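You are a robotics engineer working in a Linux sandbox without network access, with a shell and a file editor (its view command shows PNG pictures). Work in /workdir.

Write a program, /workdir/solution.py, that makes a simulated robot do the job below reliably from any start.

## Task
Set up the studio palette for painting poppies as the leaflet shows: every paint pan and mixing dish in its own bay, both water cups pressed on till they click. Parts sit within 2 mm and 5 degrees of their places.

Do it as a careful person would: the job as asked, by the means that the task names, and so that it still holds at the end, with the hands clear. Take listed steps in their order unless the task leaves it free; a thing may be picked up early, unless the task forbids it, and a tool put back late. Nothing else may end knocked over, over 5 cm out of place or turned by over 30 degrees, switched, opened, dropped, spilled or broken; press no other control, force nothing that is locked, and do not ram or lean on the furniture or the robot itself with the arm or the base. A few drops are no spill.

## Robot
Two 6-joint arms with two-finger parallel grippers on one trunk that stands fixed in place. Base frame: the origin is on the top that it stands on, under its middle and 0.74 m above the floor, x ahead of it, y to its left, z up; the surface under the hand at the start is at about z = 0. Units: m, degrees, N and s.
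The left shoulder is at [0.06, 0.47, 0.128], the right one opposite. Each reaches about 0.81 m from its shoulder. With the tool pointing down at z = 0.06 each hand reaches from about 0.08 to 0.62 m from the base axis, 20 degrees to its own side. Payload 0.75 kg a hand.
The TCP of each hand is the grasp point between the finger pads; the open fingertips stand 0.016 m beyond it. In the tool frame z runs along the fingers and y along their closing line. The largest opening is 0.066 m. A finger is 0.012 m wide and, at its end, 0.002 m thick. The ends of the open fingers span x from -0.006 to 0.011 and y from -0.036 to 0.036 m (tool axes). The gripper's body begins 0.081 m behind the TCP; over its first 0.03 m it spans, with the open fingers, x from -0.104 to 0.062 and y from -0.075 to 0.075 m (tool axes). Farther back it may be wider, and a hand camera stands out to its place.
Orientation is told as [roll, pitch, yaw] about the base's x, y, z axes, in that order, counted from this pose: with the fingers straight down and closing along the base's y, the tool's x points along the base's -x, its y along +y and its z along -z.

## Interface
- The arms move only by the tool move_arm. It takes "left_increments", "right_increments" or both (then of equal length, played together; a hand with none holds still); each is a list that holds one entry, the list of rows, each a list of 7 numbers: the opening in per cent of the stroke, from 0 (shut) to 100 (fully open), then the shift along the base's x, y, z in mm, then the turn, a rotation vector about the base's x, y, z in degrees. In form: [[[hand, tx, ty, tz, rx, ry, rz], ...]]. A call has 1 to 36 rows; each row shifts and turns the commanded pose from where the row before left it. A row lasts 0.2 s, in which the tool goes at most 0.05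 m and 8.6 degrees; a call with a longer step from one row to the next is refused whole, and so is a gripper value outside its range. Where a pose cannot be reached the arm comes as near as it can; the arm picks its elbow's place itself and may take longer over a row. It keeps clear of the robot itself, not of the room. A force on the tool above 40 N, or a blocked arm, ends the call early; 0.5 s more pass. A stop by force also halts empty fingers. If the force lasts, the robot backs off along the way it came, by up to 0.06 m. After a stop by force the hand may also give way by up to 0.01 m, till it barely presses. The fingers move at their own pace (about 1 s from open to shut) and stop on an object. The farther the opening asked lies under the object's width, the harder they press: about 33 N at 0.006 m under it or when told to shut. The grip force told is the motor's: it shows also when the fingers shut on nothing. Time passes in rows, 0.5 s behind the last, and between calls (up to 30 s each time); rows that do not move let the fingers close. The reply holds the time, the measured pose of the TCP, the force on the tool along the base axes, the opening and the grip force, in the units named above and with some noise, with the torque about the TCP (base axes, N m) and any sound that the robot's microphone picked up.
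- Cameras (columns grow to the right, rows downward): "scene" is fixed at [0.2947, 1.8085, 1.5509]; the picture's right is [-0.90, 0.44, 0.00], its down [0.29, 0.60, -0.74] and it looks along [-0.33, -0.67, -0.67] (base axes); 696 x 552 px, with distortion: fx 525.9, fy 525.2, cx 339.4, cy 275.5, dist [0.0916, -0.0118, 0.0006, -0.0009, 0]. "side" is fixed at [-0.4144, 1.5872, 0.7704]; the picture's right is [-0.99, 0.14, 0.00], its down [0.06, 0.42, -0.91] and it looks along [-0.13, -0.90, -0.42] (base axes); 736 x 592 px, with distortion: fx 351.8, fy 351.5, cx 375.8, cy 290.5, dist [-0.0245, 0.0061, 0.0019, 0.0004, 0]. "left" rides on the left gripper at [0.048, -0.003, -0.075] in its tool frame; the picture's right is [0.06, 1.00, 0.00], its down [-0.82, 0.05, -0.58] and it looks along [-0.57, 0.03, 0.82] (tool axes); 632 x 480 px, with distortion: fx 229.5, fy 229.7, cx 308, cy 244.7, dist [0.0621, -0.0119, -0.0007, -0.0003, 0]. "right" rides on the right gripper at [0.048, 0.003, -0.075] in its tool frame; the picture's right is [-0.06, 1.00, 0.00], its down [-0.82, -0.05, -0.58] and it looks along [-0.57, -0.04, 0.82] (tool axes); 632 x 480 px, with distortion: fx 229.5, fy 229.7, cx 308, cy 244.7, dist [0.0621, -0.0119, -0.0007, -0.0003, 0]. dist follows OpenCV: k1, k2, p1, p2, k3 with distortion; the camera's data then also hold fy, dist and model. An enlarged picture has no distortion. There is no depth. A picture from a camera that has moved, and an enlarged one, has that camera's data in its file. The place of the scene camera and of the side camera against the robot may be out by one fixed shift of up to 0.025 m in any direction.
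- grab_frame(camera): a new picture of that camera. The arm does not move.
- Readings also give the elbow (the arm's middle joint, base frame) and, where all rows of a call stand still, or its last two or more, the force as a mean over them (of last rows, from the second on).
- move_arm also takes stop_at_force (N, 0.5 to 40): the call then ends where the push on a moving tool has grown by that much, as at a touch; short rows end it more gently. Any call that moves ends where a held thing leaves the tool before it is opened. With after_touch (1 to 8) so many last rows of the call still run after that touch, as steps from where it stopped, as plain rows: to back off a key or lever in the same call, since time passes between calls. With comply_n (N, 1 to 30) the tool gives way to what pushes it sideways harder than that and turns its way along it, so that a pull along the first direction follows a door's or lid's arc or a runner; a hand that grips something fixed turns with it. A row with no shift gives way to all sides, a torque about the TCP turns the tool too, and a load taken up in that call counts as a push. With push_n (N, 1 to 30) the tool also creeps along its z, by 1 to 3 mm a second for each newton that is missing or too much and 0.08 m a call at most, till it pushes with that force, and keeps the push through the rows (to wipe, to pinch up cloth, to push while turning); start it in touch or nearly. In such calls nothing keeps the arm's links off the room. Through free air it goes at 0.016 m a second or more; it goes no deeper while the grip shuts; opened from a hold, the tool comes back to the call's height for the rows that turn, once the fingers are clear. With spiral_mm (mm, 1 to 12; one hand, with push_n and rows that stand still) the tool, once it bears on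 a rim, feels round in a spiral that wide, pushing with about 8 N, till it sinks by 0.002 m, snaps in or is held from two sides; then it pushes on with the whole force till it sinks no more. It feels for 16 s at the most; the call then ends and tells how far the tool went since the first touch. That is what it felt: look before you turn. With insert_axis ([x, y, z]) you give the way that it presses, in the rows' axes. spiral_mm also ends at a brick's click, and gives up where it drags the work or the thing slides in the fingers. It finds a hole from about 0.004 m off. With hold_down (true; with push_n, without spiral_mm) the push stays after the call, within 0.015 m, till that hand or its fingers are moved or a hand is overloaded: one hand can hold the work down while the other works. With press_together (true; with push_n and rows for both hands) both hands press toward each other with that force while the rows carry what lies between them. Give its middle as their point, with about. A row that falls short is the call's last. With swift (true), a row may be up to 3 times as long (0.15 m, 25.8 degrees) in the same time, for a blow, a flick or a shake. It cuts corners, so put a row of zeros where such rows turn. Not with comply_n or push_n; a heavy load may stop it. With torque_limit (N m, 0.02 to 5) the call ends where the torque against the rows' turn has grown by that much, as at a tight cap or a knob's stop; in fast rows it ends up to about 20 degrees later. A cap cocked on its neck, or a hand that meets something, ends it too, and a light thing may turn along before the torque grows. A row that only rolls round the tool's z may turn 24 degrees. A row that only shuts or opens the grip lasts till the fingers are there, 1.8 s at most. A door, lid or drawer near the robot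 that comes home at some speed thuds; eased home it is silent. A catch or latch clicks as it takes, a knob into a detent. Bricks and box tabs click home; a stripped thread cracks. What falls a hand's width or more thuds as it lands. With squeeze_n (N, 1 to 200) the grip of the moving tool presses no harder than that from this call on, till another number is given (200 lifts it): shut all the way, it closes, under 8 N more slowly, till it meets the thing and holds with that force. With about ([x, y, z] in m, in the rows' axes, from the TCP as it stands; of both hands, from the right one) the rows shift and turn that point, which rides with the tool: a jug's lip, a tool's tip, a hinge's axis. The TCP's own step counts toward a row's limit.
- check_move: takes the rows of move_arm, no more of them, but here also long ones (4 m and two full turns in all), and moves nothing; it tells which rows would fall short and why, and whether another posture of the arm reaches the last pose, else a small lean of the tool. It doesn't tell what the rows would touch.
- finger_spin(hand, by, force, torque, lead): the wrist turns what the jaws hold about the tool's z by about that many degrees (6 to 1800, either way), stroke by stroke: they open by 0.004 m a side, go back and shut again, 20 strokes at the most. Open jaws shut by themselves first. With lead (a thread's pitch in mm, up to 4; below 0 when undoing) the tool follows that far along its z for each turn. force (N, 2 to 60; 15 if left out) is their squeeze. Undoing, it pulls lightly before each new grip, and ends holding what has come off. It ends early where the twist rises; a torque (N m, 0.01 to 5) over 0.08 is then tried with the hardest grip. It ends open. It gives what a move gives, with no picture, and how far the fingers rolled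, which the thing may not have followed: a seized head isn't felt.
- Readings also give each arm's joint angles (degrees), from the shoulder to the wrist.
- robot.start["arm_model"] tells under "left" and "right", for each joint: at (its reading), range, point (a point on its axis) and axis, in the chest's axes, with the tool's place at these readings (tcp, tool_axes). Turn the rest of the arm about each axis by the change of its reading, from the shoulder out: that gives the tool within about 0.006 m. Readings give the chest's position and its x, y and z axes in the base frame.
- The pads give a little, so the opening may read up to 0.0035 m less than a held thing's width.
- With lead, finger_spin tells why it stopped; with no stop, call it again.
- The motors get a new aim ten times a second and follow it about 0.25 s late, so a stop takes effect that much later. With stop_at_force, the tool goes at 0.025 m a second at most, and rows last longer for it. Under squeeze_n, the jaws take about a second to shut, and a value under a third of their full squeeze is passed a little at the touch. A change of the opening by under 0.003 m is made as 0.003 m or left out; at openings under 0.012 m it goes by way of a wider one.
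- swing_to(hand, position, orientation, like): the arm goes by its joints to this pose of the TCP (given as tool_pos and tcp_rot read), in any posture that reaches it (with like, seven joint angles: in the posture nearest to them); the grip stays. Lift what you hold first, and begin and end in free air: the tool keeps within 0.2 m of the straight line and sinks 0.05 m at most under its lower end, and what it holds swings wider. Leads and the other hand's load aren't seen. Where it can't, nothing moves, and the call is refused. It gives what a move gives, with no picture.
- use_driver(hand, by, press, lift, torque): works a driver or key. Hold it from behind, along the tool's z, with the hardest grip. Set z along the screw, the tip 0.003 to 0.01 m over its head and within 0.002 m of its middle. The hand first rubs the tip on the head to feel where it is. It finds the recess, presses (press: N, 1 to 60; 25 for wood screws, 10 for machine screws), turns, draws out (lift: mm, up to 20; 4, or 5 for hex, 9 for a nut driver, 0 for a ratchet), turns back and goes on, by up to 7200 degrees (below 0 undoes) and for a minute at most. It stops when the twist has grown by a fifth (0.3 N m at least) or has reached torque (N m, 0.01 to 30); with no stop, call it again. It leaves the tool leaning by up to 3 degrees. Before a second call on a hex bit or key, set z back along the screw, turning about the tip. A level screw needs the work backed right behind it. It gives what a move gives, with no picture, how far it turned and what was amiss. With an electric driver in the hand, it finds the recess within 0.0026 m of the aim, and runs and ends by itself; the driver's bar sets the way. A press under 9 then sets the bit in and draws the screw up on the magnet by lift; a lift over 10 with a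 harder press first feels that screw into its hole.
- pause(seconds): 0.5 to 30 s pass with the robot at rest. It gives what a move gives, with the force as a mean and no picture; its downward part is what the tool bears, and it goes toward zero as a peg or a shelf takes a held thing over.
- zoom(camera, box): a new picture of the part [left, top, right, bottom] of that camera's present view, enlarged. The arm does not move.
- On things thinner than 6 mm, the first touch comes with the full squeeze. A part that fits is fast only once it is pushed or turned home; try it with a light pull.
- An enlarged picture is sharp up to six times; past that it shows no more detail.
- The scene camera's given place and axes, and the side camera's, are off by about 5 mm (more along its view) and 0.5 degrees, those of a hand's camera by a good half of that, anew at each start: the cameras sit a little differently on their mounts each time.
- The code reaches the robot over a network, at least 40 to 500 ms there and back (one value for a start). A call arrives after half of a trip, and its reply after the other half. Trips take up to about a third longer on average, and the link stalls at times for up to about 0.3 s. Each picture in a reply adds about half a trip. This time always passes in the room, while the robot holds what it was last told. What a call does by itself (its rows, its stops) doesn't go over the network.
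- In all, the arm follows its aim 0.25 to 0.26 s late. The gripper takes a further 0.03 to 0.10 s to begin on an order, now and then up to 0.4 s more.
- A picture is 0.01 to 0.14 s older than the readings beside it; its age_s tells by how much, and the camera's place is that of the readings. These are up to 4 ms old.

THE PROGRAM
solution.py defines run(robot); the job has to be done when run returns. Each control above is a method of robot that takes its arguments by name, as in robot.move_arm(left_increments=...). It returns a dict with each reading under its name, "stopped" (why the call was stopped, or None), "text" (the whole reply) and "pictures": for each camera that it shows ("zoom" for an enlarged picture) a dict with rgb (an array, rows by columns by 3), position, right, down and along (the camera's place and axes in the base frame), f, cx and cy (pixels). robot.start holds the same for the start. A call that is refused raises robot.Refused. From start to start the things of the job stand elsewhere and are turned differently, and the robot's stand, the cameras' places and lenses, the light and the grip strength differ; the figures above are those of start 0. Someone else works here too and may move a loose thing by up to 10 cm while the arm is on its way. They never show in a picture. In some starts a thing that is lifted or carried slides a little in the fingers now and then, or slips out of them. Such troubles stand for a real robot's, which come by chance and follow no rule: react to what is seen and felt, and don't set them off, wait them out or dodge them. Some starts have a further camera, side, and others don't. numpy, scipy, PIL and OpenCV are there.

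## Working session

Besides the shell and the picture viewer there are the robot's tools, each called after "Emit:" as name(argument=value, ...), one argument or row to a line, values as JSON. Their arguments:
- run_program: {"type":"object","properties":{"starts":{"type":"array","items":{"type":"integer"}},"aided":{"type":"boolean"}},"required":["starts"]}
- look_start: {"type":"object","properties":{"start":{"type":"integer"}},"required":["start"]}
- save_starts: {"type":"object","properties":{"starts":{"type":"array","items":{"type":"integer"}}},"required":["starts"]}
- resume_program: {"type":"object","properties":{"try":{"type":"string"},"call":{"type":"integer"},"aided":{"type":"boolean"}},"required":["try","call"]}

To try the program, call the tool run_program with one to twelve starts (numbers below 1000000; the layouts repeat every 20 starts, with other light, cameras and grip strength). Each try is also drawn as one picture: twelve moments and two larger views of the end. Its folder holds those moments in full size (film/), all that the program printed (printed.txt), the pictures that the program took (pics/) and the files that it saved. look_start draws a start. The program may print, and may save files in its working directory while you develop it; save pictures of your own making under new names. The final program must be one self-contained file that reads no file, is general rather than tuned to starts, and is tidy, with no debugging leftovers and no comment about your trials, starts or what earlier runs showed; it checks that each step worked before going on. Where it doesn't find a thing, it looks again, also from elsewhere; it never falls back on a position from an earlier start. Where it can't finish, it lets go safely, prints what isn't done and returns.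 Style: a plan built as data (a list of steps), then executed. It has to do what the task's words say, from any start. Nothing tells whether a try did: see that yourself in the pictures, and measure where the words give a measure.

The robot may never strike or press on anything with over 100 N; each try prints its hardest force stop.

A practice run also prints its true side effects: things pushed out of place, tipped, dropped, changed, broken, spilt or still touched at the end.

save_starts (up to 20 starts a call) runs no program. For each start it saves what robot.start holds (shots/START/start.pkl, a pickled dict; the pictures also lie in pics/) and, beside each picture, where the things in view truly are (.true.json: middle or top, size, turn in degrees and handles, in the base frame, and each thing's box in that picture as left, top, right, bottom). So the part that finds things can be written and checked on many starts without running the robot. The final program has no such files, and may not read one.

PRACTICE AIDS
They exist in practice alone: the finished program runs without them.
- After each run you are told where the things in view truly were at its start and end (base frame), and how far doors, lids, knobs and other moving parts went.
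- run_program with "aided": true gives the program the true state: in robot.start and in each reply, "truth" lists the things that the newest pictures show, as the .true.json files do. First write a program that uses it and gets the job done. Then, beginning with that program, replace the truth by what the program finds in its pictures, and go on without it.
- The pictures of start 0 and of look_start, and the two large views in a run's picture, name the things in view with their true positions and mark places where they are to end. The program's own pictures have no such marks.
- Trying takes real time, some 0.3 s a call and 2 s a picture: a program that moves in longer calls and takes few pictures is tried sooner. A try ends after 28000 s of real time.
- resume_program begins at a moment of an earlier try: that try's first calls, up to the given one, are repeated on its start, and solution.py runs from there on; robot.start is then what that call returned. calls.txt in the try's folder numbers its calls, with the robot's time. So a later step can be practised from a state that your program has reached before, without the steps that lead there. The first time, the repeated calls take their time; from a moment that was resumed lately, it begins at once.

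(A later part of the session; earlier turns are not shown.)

```bash
cd /workdir; ls -R runs/003_start0; head -c 7000 runs/003_start0/printed.txt; cat runs/003_start0/calls.txt
```

```text
runs/003_start0:
calls.txt
film
film.png
pics
printed.txt
solution.py

runs/003_start0/film:
00_0s.png
01_0s.png
02_0s.png
03_8s.png
04_8s.png
05_8s.png
06_8s.png
07_8s.png
08_8s.png
09_9s.png
10_9s.png
11_9s.png

runs/003_start0/pics:
000_left.json
000_left.png
000_right.json
000_right.png
000_scene.json
000_scene.png
000_side.json
000_side.png
003_left.json
003_left.png
004_zoom.json
004_zoom.png
005_zoom.json
005_zoom.png
008_left.json
008_left.png
009_zoom.json
009_zoom.png
010_zoom.json
010_zoom.png
011_zoom.json
011_zoom.png
['Refused', 'start']
dict_keys(['stopped', 'text', 't', 'left_tool_pos', 'left_tcp_rot', 'left_force', 'left_wrist_torque', 'left_gripper_width', 'left_grasp_force', 'left_joint angles', 'left_elbow', 'right_tool_pos', 'right_tcp_rot', 'right_force', 'right_wrist_torque', 'right_gripper_width', 'right_grasp_force', 'right_joint angles', 'right_elbow', 'chest position', 'chest axes', 'truth', 'pictures', 'arm_model'])
[{'name': 'studio palette', 'centre': [0.383, 0.02, 0.01], 'size': [0.246, 0.176, 0.02], 'yaw': -2.0, 'tilt': 0, 'foot_top_z': [0.0, 0.02]}, {'name': 'scarlet paint pan', 'centre': [0.199, -0.344, 0.008], 'size': [0.026, 0.036, 0.016], 'yaw': -144.0, 'tilt': 0, 'foot_top_z': [0.0, 0.016]}, {'name': 'rose paint pan', 'centre': [0.302, 0.255, 0.008], 'size': [0.026, 0.036, 0.016], 'yaw': 39.0, 'tilt': 0, 'foot_top_z': [0.0, 0.016]}, {'name': 'sienna paint pan', 'centre': [0.296, 0.326, 0.008], 'size': [0.026, 0.036, 0.016], 'yaw': 23.0, 'tilt': 0, 'foot_top_z': [0.0, 0.016]}, {'name': 'orange paint pan', 'centre': [0.244, -0.195, 0.008], 'size': [0.026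, 0.036, 0.016], 'yaw': -149.0, 'tilt': 0, 'foot_top_z': [0.0, 0.016]}, {'name': 'lemon paint pan', 'centre': [0.272, -0.11, 0.008], 'size': [0.026, 0.036, 0.016], 'yaw': -76.0, 'tilt': 0, 'foot_top_z': [0.0, 0.016]}, {'name': 'grey paint pan', 'centre': [0.483, -0.426, 0.008], 'size': [0.026, 0.036, 0.016], 'yaw': -149.0, 'tilt': 0, 'foot_top_z': [0.0, 0.016]}, {'name': 'ultramarine paint pan', 'centre': [0.438, -0.232, 0.008], 'size': [0.026, 0.036, 0.016], 'yaw': 16.0, 'tilt': 0, 'foot_top_z': [0.0, 0.016]}, {'name': 'turquoise paint pan', 'centre': [0.2, 0.058, 0.008], 'size': [0.026, 0.036, 0.016], 'yaw': -175.0, 'tilt': 0, 'foot_top_z': [0.0, 0.016]}, {'name': 'sap green paint pan', 'centre': [0.397, 0.176, 0.008], 'size': [0.026, 0.036, 0.016], 'yaw': 149.0, 'tilt': 0, 'foot_top_z': [0.0, 0.016]}, {'name': 'violet paint pan', 'centre': [0.3, -0.171, 0.008], 'size': [0.026, 0.036, 0.016], 'yaw': 82.0, 'tilt': 0, 'foot_top_z': [0.0, 0.016]}, {'name': 'plain mixing dish', 'centre': [0.414, 0.266, 0.008], 'size': [0.082, 0.056, 0.016], 'yaw': 44.0, 'tilt': 0, 'foot_top_z': [0.0, 0.016]}, {'name': 'divided mixing dish', 'centre': [0.514, -0.333, 0.008], 'size': [0.082, 0.056, 0.016], 'yaw': -85.0, 'tilt': 0, 'foot_top_z': [0.0, 0.016]}, {'name': 'clip-on water cup', 'centre': [0.442, 0.38, 0.019], 'size': [0.042, 0.042, 0.038], 'yaw': 118.0, 'tilt': 0, 'foot_top_z': [0.0, 0.038]}, {'name': 'clip-on water cup', 'centre': [0.371, -0.144, 0.019], 'size': [0.042, 0.042, 0.038], 'yaw': 65.0, 'tilt': 0, 'foot_top_z': [0.0, 0.038]}, {'name': 'palette leaflet', 'centre': [0.635, 0.029, 0.133], 'size': [0.42, 0.193, 0.265], 'yaw': -89.0, 'tilt': 0, 'foot_top_z': [0.0, 0.265]}]
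== m1
t: 2.2
left_tool_pos: [0.3323, 0.117, 0.2111]
left_tcp_rot: [0.7, 0.6, -0.3]
left_force: [-0.1, -0.5, 0.4]
left_wrist_torque: [0.04, -0.03, -0.01]
left_gripper_width: 0.066
left_grasp_force: 0.1
left_joint angles: [52.3, 18.1, 0.0, 68.9, 0.1, 94.0, 51.9]
left_elbow: [0.1511, 0.3519, 0.395]
right_tool_pos: [0.3198, -0.3111, 0.243]
right_tcp_rot: [-0.5, 1.0, 0.1]
right_force: [8.3, 5.1, 3.5]
right_wrist_torque: [-0.09, 0.03, -0.03]
right_gripper_width: 0.066
right_grasp_force: 0.0
right_joint angles: [31.4, -9.7, 0.0, 98.0, 0.1, 92.8, 31.3]
right_elbow: [0.067, -0.466, 0.434]
right joints allow a turn about the tool's z of: [140.0, -200.0]
chest position: [-0.0001, 0.0002, 0.1278]
chest axes: [[1.0, 0.0, 0.0], [0.0, 1.0, 0.0], [0.0, 0.0, 1.0]]
dict_keys(['stopped', 't', 'left_tool_pos', 'left_tcp_rot', 'left_force', 'left_wrist_torque', 'left_gripper_width', 'left_grasp_force', 'left_joint angles', 'left_elbow', 'right_tool_pos', 'right_tcp_rot', 'right_force', 'right_wrist_torque', 'right_gripper_width', 'right_grasp_force', 'right_joint angles', 'right_elbow', "right joints allow a turn about the tool's z of", 'chest position', 'chest axes', 'truth']) []
== m2
t: 4.8
left_tool_pos: [0.3309, 0.0309, 0.2096]
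left_tcp_rot: [1.3, -29.0, -1.2]
left_force: [-6.3, 14.5, -3.6]
left_wrist_torque: [0.23, 0.25, 0.15]
left_gripper_width: 0.066
left_grasp_force: 0.1
left_joint angles: [68.5, 23.6, 0.0, 65.4, -27.4, 81.4, 69.5]
left_elbow: [0.1239, 0.3071, 0.379]
right_tool_pos: [0.3189, -0.3115, 0.2423]
right_tcp_rot: [-0.5, 1.0, 0.2]
right_force: [6.8, 4.2, 2.5]
right_wrist_torque: [-0.14, 0.05, -0.06]
right_gripper_width: 0.066
right_grasp_force: 0.0
right_joint angles: [31.4, -9.8, 0.0, 98.2, 0.1, 92.8, 31.2]
right_elbow: [0.067, -0.466, 0.434]
left joints allow a turn about the tool's z of: [240.0, -100.0]
chest position: [-0.0001, 0.0002, 0.1278]
chest axes: [[1.0, 0.0, 0.0], [0.0, 1.0, 0.0], [0.0, 0.0, 1.0]]
dict_keys(['stopped', 't', 'left_tool_pos', 'left_tcp_rot', 'left_force', 'left_wrist_torque', 'left_gripper_width', 'left_grasp_force', 'left_joint angles', 'left_elbow', 'right_tool_pos', 'right_tcp_rot', 'right_force', 'right_wrist_torque', 'right_gripper_width', 'right_grasp_force', 'right_joint angles', 'right_elbow', "left joints allow a turn about the tool's z of", 'chest position', 'chest axes', 'truth']) []
== g
taken
dict_keys(['stopped', 'taken', 'truth']) ['left']
== z
2.03 times; it has an f, cx and cy of its own
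dict_keys(['stopped', '2.03 times; it has an f, cx and cy of its own', 'truth']) ['zoom']
{'position': array([0.2526, 0.028 , 0.2535]), 'right': array([-0.043 ,  0.999 , -0.0106]), 'down': array([0.4349, 0.0282, 0.9   ]), 'along': array([ 0.8995,  0.034 , -0.4357]), 'f': 465.6, 'cx': 300.7, 'cy': 248.2, 'age_s': 0.028, 'rgb': (479, 632, 3)}
== z
2.97 times; it has an f, cx and cy of its own
dict_keys(['stopped', '2.97 times; it has an f, cx and cy of its own', 'truth']) ['zoom']
{'position': array([0.2527, 0.0279, 0.2535]), 'right': array([-0.0431,  0.999 , -0.0109]), 'down': array([0.4346, 0.0285, 0.9001]), 'along': array([ 0.8996,  0.034 , -0.4354]), 'f': 680.6, 'cx': 315.7, 'cy': 533.9, 'age_s': 0.027, 'rgb': (479, 632, 3)}
== check
every row is in reach
dict_keys(['stopped', 'every row is in reach', 'truth']) []
== pause
t: 9.1
left_tool_pos: [0.3331, 0.0263, 0.2021]
left_tcp_rot: [3.8, -59.0, -3.6]
left_force: [3.3, -16.3, 0.2]
left_mean force: [3.28, -16.78, -0.23]
left_wrist_torque: [0.13, 0.11, 0.31]
left_gripper_width: 0.066
left_grasp_force: 0.1
left_joint angles: [77.1, 22.1, 0.0, 83.1, -61.8, 72.0, 95.0]
left_elbow: [0.0971, 0.3061, 0.3838]
right_tool_pos: [0.3185, -0.3117, 0.2423]
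right_tcp_rot: [-0.5, 1.0, 0.2]
right_force: [6.3, 4.7, 3.0]
right_mean force: [6.67, 4.43, 2.61]
right_wrist_torque: [-0.11, 0.03, -0.04]
right_gripper_width: 0.066
right_grasp_force: 0.0
right_joint angles: [31.4, -9.8, 0.0, 98.3, 0.1, 92.8, 31.2]
right_elbow: [0.066, -0.466, 0.4338]
chest position: [-0.0001, 0.0002, 0.1278]
chest axes: [[1.0, 0.0, 0.0], [0.0, 1.0, 0.0], [0.0, 0.0, 1.0]]
dict_keys(['stopped', 't', 'left_tool_pos', 'left_tcp_rot', 'left_force', 'left_mean force', 'left_wrist_torque', 'left_gripper_width', 'left_g1 2.2 s move_arm
2 4.8 s move_arm
3 4.8 s grab_frame
4 4.9 s zoom
5 5.0 s zoom
6 7.6 s move_arm
7 7.7 s grab_frame
8 7.8 s zoom
9 7.8 s zoom
10 7.9 s zoom
11 8.0 s check_move
12 9.1 s pause
```

View /workdir/runs/003_start0/film.png

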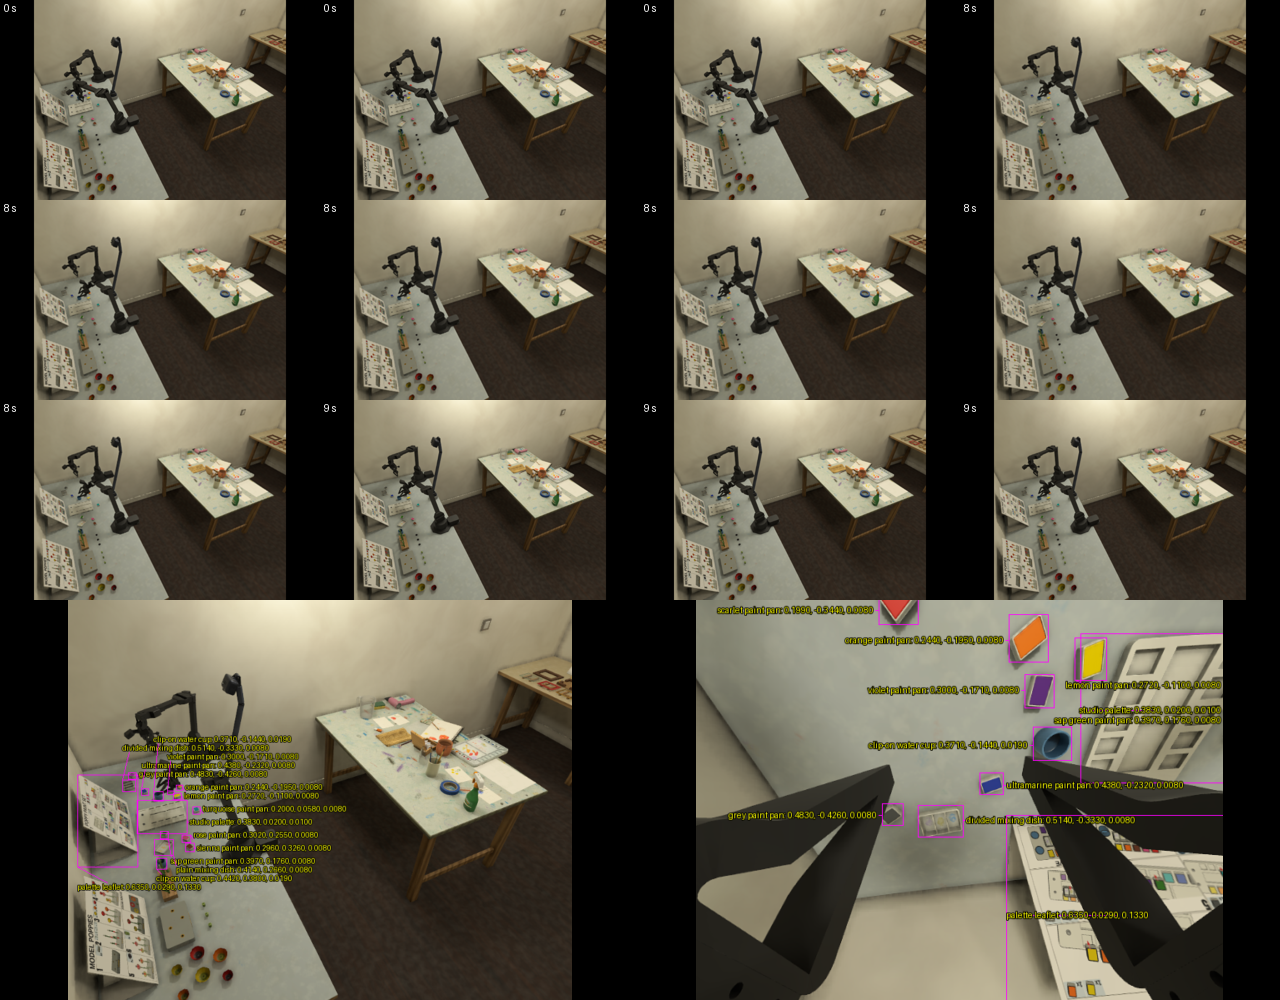

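```bash
cd /workdir; python3 - <<'E'
from PIL import Image
d='runs/003_start0/pics/'
n=['003_left','008_left','009_zoom','005_zoom','010_zoom','011_zoom']
M=Image.new('RGB',(632*2,480*3))
for i,a in enumerate(n):
    M.paste(Image.open(d+a+'.png').rotate(180),((i%2)*632,(i//2)*480))
M.save('v/a.png')
E
```

```text
(no output)
```

View /workdir/v/a.png

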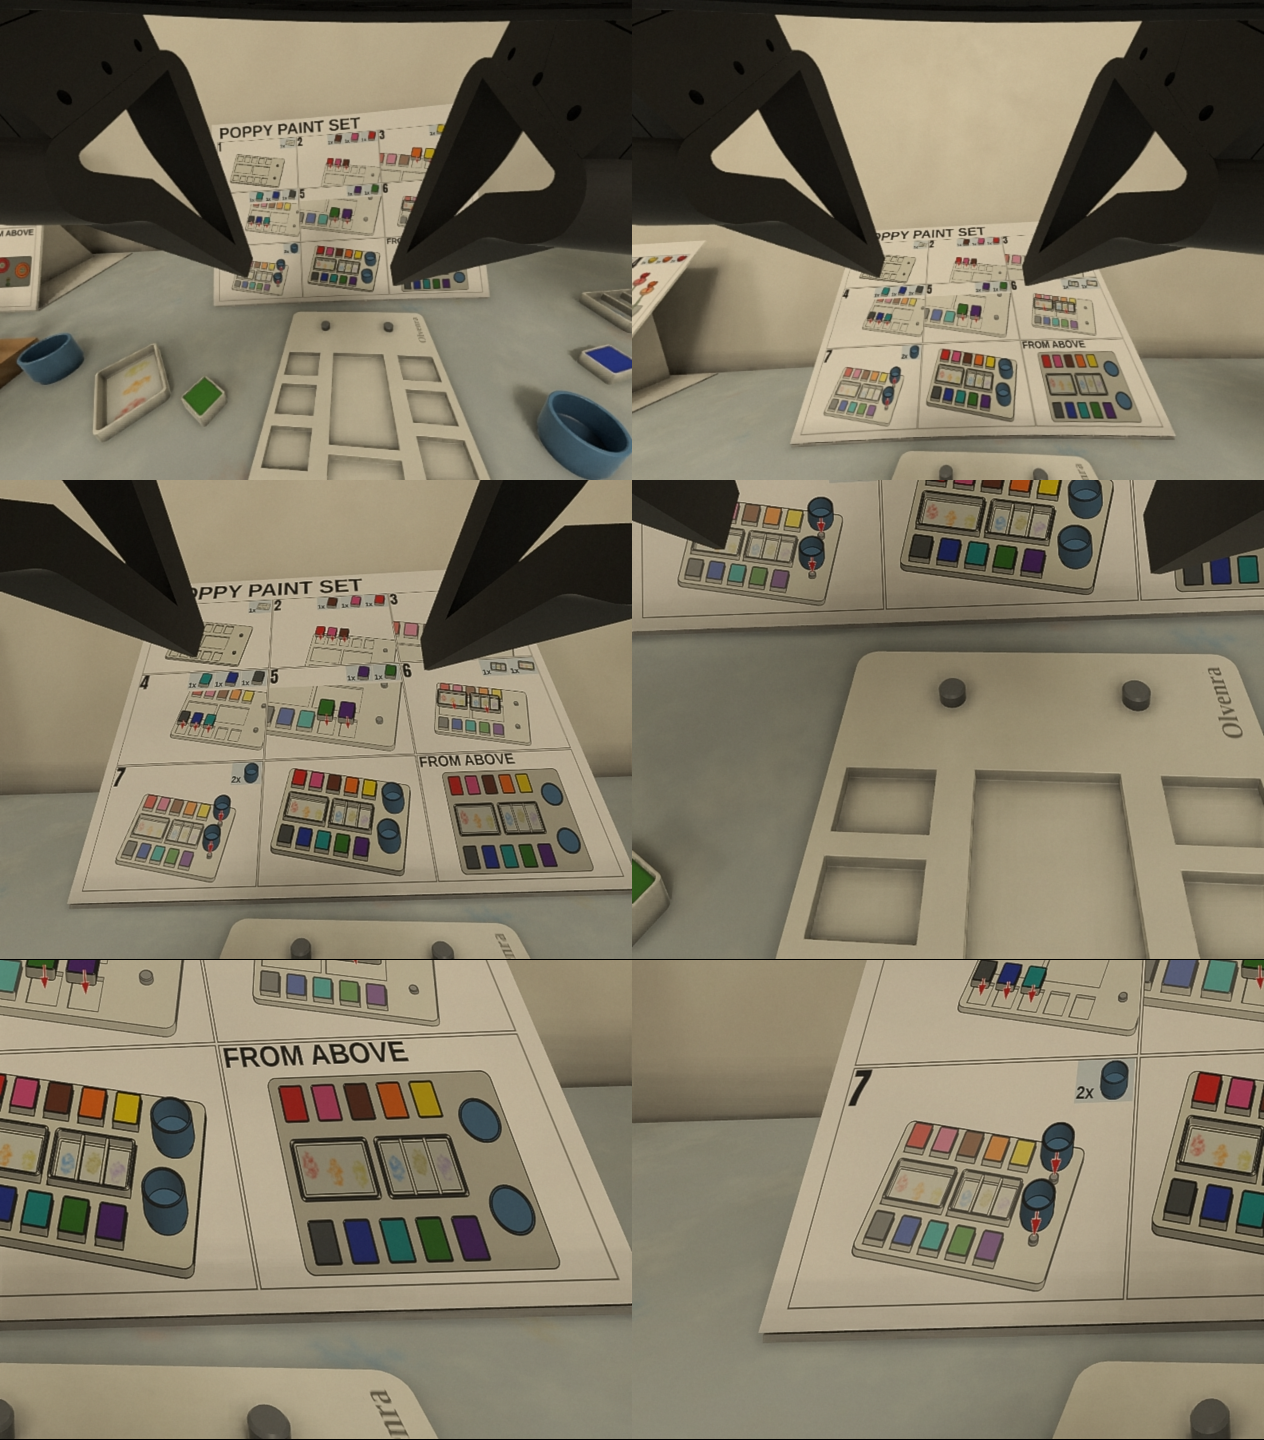

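```bash
cd /workdir; mkdir -p dev; cat > dev/base0.py <<'E'
import numpy as np, time, pickle, math
from scipy.spatial.transform import Rotation as Rot
R0=np.diag([-1.,1.,-1.])
def rpy(r,p,y): return Rot.from_euler('xyz',[r,p,y],degrees=True).as_matrix()@R0
def ori(yaw,tilt=0,roll=0):
    return Rot.from_euler('z',yaw,degrees=True).as_matrix()@Rot.from_euler('y',-tilt,degrees=True).as_matrix()@Rot.from_euler('x',roll,degrees=True).as_matrix()@R0
LOG=[]
class Arm:
    def __init__(s,robot,side):
        s.robot=robot; s.side=side; s.upd(robot.start); s.grip=100
        s.cp=s.p.copy(); s.cR=s.R.copy()
    def upd(s,r):
        s.r=r
        s.p=np.array(r[s.side+'_tool_pos']); s.R=rpy(*r[s.side+'_tcp_rot']); s.q=np.array(r[s.side+'_joint angles']); s.F=np.array(r[s.side+'_force']); s.w=r[s.side+'_gripper_width']
    def rows(s,rows,**k):
        rows=[[float(x) for x in r] for r in rows]
        r=s.robot.move_arm(**{s.side+'_increments':[rows]},**k)
        for w in rows:
            s.cp=s.cp+np.array(w[1:4])/1000; s.cR=Rot.from_rotvec(w[4:],degrees=True).as_matrix()@s.cR
        s.upd(r)
        LOG.append(dict(kind='move',side=s.side,rows=rows,k=k,cp=s.cp.copy(),cR=s.cR.copy(),r={a:b for a,b in r.items() if a!='pictures'}))
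        if r['stopped']: print('STOP',r['stopped'])
        return r
    def go(s,p,R=None,grip=None,step=30,rstep=7,hold=0,**k):
        if grip is not None: s.grip=grip
        if R is None: R=s.cR
        d=(np.array(p)-s.cp)*1000; w=Rot.from_matrix(R@s.cR.T).as_rotvec(degrees=True)
        n=max(1,math.ceil(np.linalg.norm(d)/step),math.ceil(np.linalg.norm(w)/rstep))
        rows=[[s.grip,*(d/n),*(w/n)]]*n+[[s.grip,0,0,0,0,0,0]]*hold
        for i in range(0,len(rows),36): r=s.rows(rows[i:i+36],**k)
        return r
    def pic(s,box=None,tag=''):
        r=s.robot.grab_frame(camera=s.side) if box is None else s.robot.zoom(camera=s.side,box=[float(b) for b in box])
        p=list(r['pictures'].values())[0]
        LOG.append(dict(kind='pic',side=s.side,pic=p,tag=tag,box=box,truth=r.get('truth'),r={a:b for a,b in s.r.items() if a!='pictures'}))
        return p
    def zoom_at(s,P,z=3,tag=''):
        c=s.p+s.R@np.array([0.048,-0.003 if s.side=='left' else 0.003,-0.075])
        sg=1 if s.side=='left' else -1
        A=np.array([[0.06*sg,1,0],[-0.82,0.05*sg,-0.58],[-0.57,0.035*sg,0.82]])@s.R.T
        v=A@(np.array(P)-c); u=308+229.5*v[0]/v[2]; w=244.7+229.5*v[1]/v[2]
        hw,hh=316/z,240/z
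        u=np.clip(u,hw,632-hw); w=np.clip(w,hh,480-hh)
        return s.pic([u-hw,w-hh,u+hw,w+hh],tag)
def save(name='log.pkl'):
    pickle.dump(LOG,open(name,'wb'))
E
cat > dev/e1.py <<'E'
def run(robot):
    t0=time.time()
    L=Arm(robot,'left'); Rr=Arm(robot,'right')
    Rr.go([0.3,-0.36,0.22],hold=2)
    # palette at 0.309,0.02 yaw -2 (start 6)
    for (p,R) in [([0.30,0.02,0.22],ori(0)),([0.31,0.09,0.16],ori(-90)),([0.22,0.02,0.10],ori(0,10))]:
        L.go(p,R,hold=4)
        L.pic()
        for P in ([0.23,0.075,0.012],[0.23,-0.035,0.012],[0.31,0.075,0.012],[0.31,-0.035,0.012],[0.39,0.075,0.012],[0.39,-0.035,0.012]):
            L.zoom_at(P,3.2)
        L.zoom_at([0.309,0.02,0.01],1.7)
    print(time.time()-t0)
    # a pan, the dish and the cup from near
    L.go([0.23,0.17,0.10],ori(0,0),hold=4)
    L.go([0.238,0.169,0.055],ori(-34,0),hold=4); L.pic(); L.zoom_at([0.238,0.169,0.008],4)
    L.go([0.215,0.185,0.05],ori(-34,30),hold=4); L.pic(); L.zoom_at([0.238,0.169,0.008],4)
    L.go([0.44,0.194,0.08],ori(0,0),hold=4); L.pic(); L.zoom_at([0.458,0.194,0.008],3)
    L.go([0.42,0.194,0.05],ori(0,30),hold=4); L.pic(); L.zoom_at([0.458,0.194,0.008],3)
    Rr.go([0.16,-0.22,0.10],ori(90,0),hold=4); Rr.pic(); Rr.zoom_at([0.145,-0.22,0.02],4)
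    Rr.go([0.15,-0.16,0.10],ori(90,0),hold=4); Rr.pic(); Rr.zoom_at([0.145,-0.22,0.02],4)
    Rr.go([0.15,-0.26,0.06],ori(90,30),hold=4); Rr.pic(); Rr.zoom_at([0.145,-0.22,0.02],3)
    Rr.go([0.3,-0.3,0.12],ori(0,0),hold=0)
    Rr.go([0.52,-0.351,0.09],ori(47,0),hold=4); Rr.pic(); Rr.zoom_at([0.509,-0.351,0.008],3)
    print(time.time()-t0)
    save()
E
cat dev/base0.py dev/e1.py > solution.py
```

```text
(no output)
```

Emit:
run_program(
  starts=[6],
  aided=true,
)

```text
start 6: the program ran to its end; ended at 53 s after 54 calls; force stops 0; side effects: none; picture: runs/004_start6/film.png
truly, at the start (base frame, m): studio palette middle [0.309, 0.02, 0.01], turned -2.0 degrees; scarlet paint pan middle [0.329, -0.165, 0.008], turned 46.0 degrees; rose paint pan middle [0.454, 0.371, 0.008], turned -101.0 degrees; sienna paint pan middle [0.193, 0.261, 0.008], turned 97.0 degrees; orange paint pan middle [0.402, -0.245, 0.008], turned -84.0 degrees; lemon paint pan middle [0.238, 0.169, 0.008], turned 146.0 degrees; grey paint pan middle [0.147, -0.326, 0.008], turned -175.0 degrees; ultramarine paint pan middle [0.189, -0.153, 0.008], turned -139.0 degrees; turquoise paint pan middle [0.35, 0.352, 0.008], turned 124.0 degrees; sap green paint pan middle [0.449, 0.296, 0.008], turned -11.0 degrees; violet paint pan middle [0.332, -0.229, 0.008], turned 130.0 degrees; plain mixing dish middle [0.458, 0.194, 0.008], turned -1.0 degrees; divided mixing dish middle [0.509, -0.351, 0.008], turned 137.0 degrees; clip-on water cup middle [0.608, 0.266, 0.019], turned 155.0 degrees; clip-on water cup middle [0.145, -0.22, 0.019], turned 140.0 degrees; palette leaflet middle [0.642, -0.015, 0.133], turned -90.0 degrees
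truly, at the end (base frame, m): studio palette middle [0.309, 0.02, 0.01], turned -2.0 degrees; scarlet paint pan middle [0.329, -0.165, 0.008], turned 46.0 degrees; rose paint pan middle [0.454, 0.371, 0.008], turned -101.0 degrees; orange paint pan middle [0.402, -0.245, 0.008], turned -84.0 degrees; lemon paint pan middle [0.238, 0.169, 0.008], turned 146.0 degrees; grey paint pan middle [0.147, -0.326, 0.008], turned -175.0 degrees; ultramarine paint pan middle [0.189, -0.153, 0.008], turned -139.0 degrees; turquoise paint pan middle [0.35, 0.352, 0.008], turned 124.0 degrees; sap green paint pan middle [0.449, 0.296, 0.008], turned -11.0 degrees; violet paint pan middle [0.332, -0.229, 0.008], turned 130.0 degrees; plain mixing dish middle [0.458, 0.194, 0.008], turned -1.0 degrees; divided mixing dish middle [0.509, -0.351, 0.008], turned 137.0 degrees; clip-on water cup middle [0.608, 0.266, 0.019], turned 155.0 degrees; clip-on water cup middle [0.145, -0.22, 0.019], turned 140.0 degrees; medium poppy stem middle [0.446, 0.452, 0.076], turned -90.0 degrees; poppy bud middle [0.426, 0.494, 0.051], turned -90.0 degrees
20.692609310150146
STOP stopped in row 6 (right hand): the arm was blocked (upper arm on something outside); the commanded pose is now the measured one
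49.66390657424927
```

```bash
cd /workdir; ls runs/*start6 runs/*start6/pics | head -120
```

```text
runs/004_start6:
calls.txt
film
film.png
log.pkl
pics
printed.txt
solution.py

runs/004_start6/pics:
000_left.json
000_left.png
000_right.json
000_right.png
000_scene.json
000_scene.png
000_side.json
000_side.png
003_left.json
003_left.png
004_zoom.json
004_zoom.png
006_zoom.json
006_zoom.png
007_zoom.json
007_zoom.png
008_zoom.json
008_zoom.png
009_zoom.json
009_zoom.png
010_zoom.json
010_zoom.png
011_zoom.json
011_zoom.png
014_left.json
014_left.png
015_zoom.json
015_zoom.png
016_zoom.json
016_zoom.png
017_zoom.json
017_zoom.png
018_zoom.json
018_zoom.png
019_zoom.json
019_zoom.png
020_zoom.json
020_zoom.png
021_zoom.json
021_zoom.png
024_left.json
024_left.png
025_zoom.json
025_zoom.png
026_zoom.json
026_zoom.png
027_zoom.json
027_zoom.png
028_zoom.json
028_zoom.png
029_zoom.json
029_zoom.png
030_zoom.json
030_zoom.png
031_zoom.json
031_zoom.png
035_left.json
035_left.png
036_zoom.json
036_zoom.png
039_left.json
039_left.png
040_zoom.json
040_zoom.png
042_left.json
042_left.png
043_zoom.json
043_zoom.png
046_left.json
046_left.png
047_zoom.json
047_zoom.png
049_right.json
049_right.png
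050_zoom.json
050_zoom.png
053_right.json
053_right.png
054_zoom.json
054_zoom.png
056_right.json
056_right.png
057_zoom.json
057_zoom.png
062_right.json
062_right.png
063_zoom.json
063_zoom.png
```

```bash
cd /workdir; cat > dev/mont.py <<'E'
import sys
from PIL import Image, ImageDraw
def mont(files,out,cols=3,W=632,H=480,rot=False):
    rows=(len(files)+cols-1)//cols
    M=Image.new('RGB',(W*cols,H*rows))
    for i,f in enumerate(files):
        im=(Image.open(f) if isinstance(f,str) else Image.fromarray(f)).convert('RGB')
        s=min(W/im.width,H/im.height)
        if abs(s-1)>0.01: im=im.resize((int(im.width*s),int(im.height*s)),Image.LANCZOS)
        if rot: im=im.rotate(180)
        if isinstance(f,str): ImageDraw.Draw(im).text((3,3),f.split('/')[-1],fill=(255,0,0))
        M.paste(im,((i%cols)*W,(i//cols)*H))
    M.save(out)
if __name__=='__main__':
    mont(sys.argv[3:],sys.argv[1],int(sys.argv[2]))
E
cd runs/004_start6/pics; python3 ../../../dev/mont.py /workdir/v/a.png 3 003_left.png 011_zoom.png 014_left.png 021_zoom.png 024_left.png 025_zoom.png 027_zoom.png 029_zoom.png 015_zoom.png;  python3 ../../../dev/mont.py /workdir/v/b.png 3 035_left.png 036_zoom.png 040_zoom.png 043_zoom.png 047_zoom.png 050_zoom.png 054_zoom.png 057_zoom.png 063_zoom.png; cd ..; python3 - <<'E'
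import pickle
L=pickle.load(open('log.pkl','rb'))
for e in L:
    if e['kind']=='move':
        s=e['side'];r=e['r']; print(s,e['cp'].round(4),r[s+'_tool_pos'],r[s+'_tcp_rot'],r[s+'_joint angles'],r[s+'_force'],r['stopped'])
E
```

```text
right [ 0.3  -0.36  0.22] [0.3015, -0.3588, 0.2218] [-0.5, 0.7, 0.2] [24.8, -17.1, 0.0, 109.2, -0.1, 88.8, 24.6] [7.1, 4.1, 4.4] None
left [0.3  0.02 0.22] [0.3009, 0.0208, 0.2208] [-0.2, -0.2, -0.3] [61.8, 34.7, 0.0, 39.9, 0.0, 105.2, 61.5] [-9.0, 17.5, -9.4] None
left [0.31 0.09 0.16] [0.3102, 0.0904, 0.1525] [-1.9, 1.2, -89.8] [56.2, 21.1, 0.0, 75.5, 0.9, 85.5, -33.8] [9.2, -12.5, 2.6] None
left [0.22 0.02 0.1 ] [0.2195, 0.0229, 0.1011] [0.1, -10.3, -0.2] [74.5, 23.7, 0.0, 81.9, -10.4, 72.0, 77.3] [-2.8, 11.8, -1.4] None
left [0.23 0.17 0.1 ] [0.2289, 0.1709, 0.1003] [0.6, -0.1, 0.0] [60.8, 2.5, 0.0, 112.2, -0.4, 65.8, 60.8] [5.3, -9.4, -1.0] None
left [0.238 0.169 0.055] [0.2377, 0.1702, 0.0612] [-0.6, -0.4, -34.0] [59.1, 6.2, 0.0, 115.8, 0.5, 57.4, 24.9] [0.4, -1.4, 4.4] None
left [0.215 0.185 0.05 ] [0.2158, 0.187, 0.0521] [-0.1, -29.5, -34.3] [71.8, -7.1, 0.0, 140.7, -39.5, 27.9, 69.7] [3.3, -8.7, -2.6] None
left [0.44  0.194 0.08 ] [0.4391, 0.1973, 0.0819] [-0.3, -0.2, -0.3] [35.6, 25.0, 0.0, 83.1, 0.2, 71.6, 35.2] [-9.9, 7.0, -1.0] None
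left [0.42  0.194 0.05 ] [0.419, 0.1981, 0.0447] [0.6, -29.1, -0.6] [46.2, 15.8, 0.0, 111.3, -35.5, 37.5, 71.3] [8.6, -8.4, -3.9] None
right [ 0.16 -0.22  0.1 ] [0.1594, -0.2211, 0.1058] [0.6, -0.5, 89.5] [67.7, -11.9, 0.0, 127.3, 0.8, 64.5, -22.2] [1.5, 0.6, 4.0] None
right [ 0.15 -0.16  0.1 ] [0.1503, -0.1647, 0.1029] [1.1, 0.1, 90.2] [72.9, -2.1, 0.0, 117.3, 1.1, 65.3, -17.8] [-0.9, -7.6, -1.5] None
right [ 0.15 -0.26  0.06] [0.1471, -0.2414, 0.0693] [1.6, -22.5, 91.4] [58.2, -23.6, 0.0, 148.8, 21.8, 38.6, -48.8] [-0.6, -4.0, -2.6] stopped in row 6 (right hand): the arm was blocked (upper arm on something outside); the commanded pose is now the measured one
right [ 0.3  -0.3   0.12] [0.2945, -0.2786, 0.1302] [1.5, 7.2, 2.1] [35.8, -4.0, 0.0, 114.2, 5.4, 75.1, 32.1] [-6.9, -4.1, -1.6] None
right [ 0.52  -0.351  0.09 ] [0.5145, -0.3298, 0.0981] [2.5, 7.3, 48.8] [17.8, 31.5, 0.0, 69.5, -1.7, 86.7, -30.7] [-13.5, -4.9, -1.2] None
```

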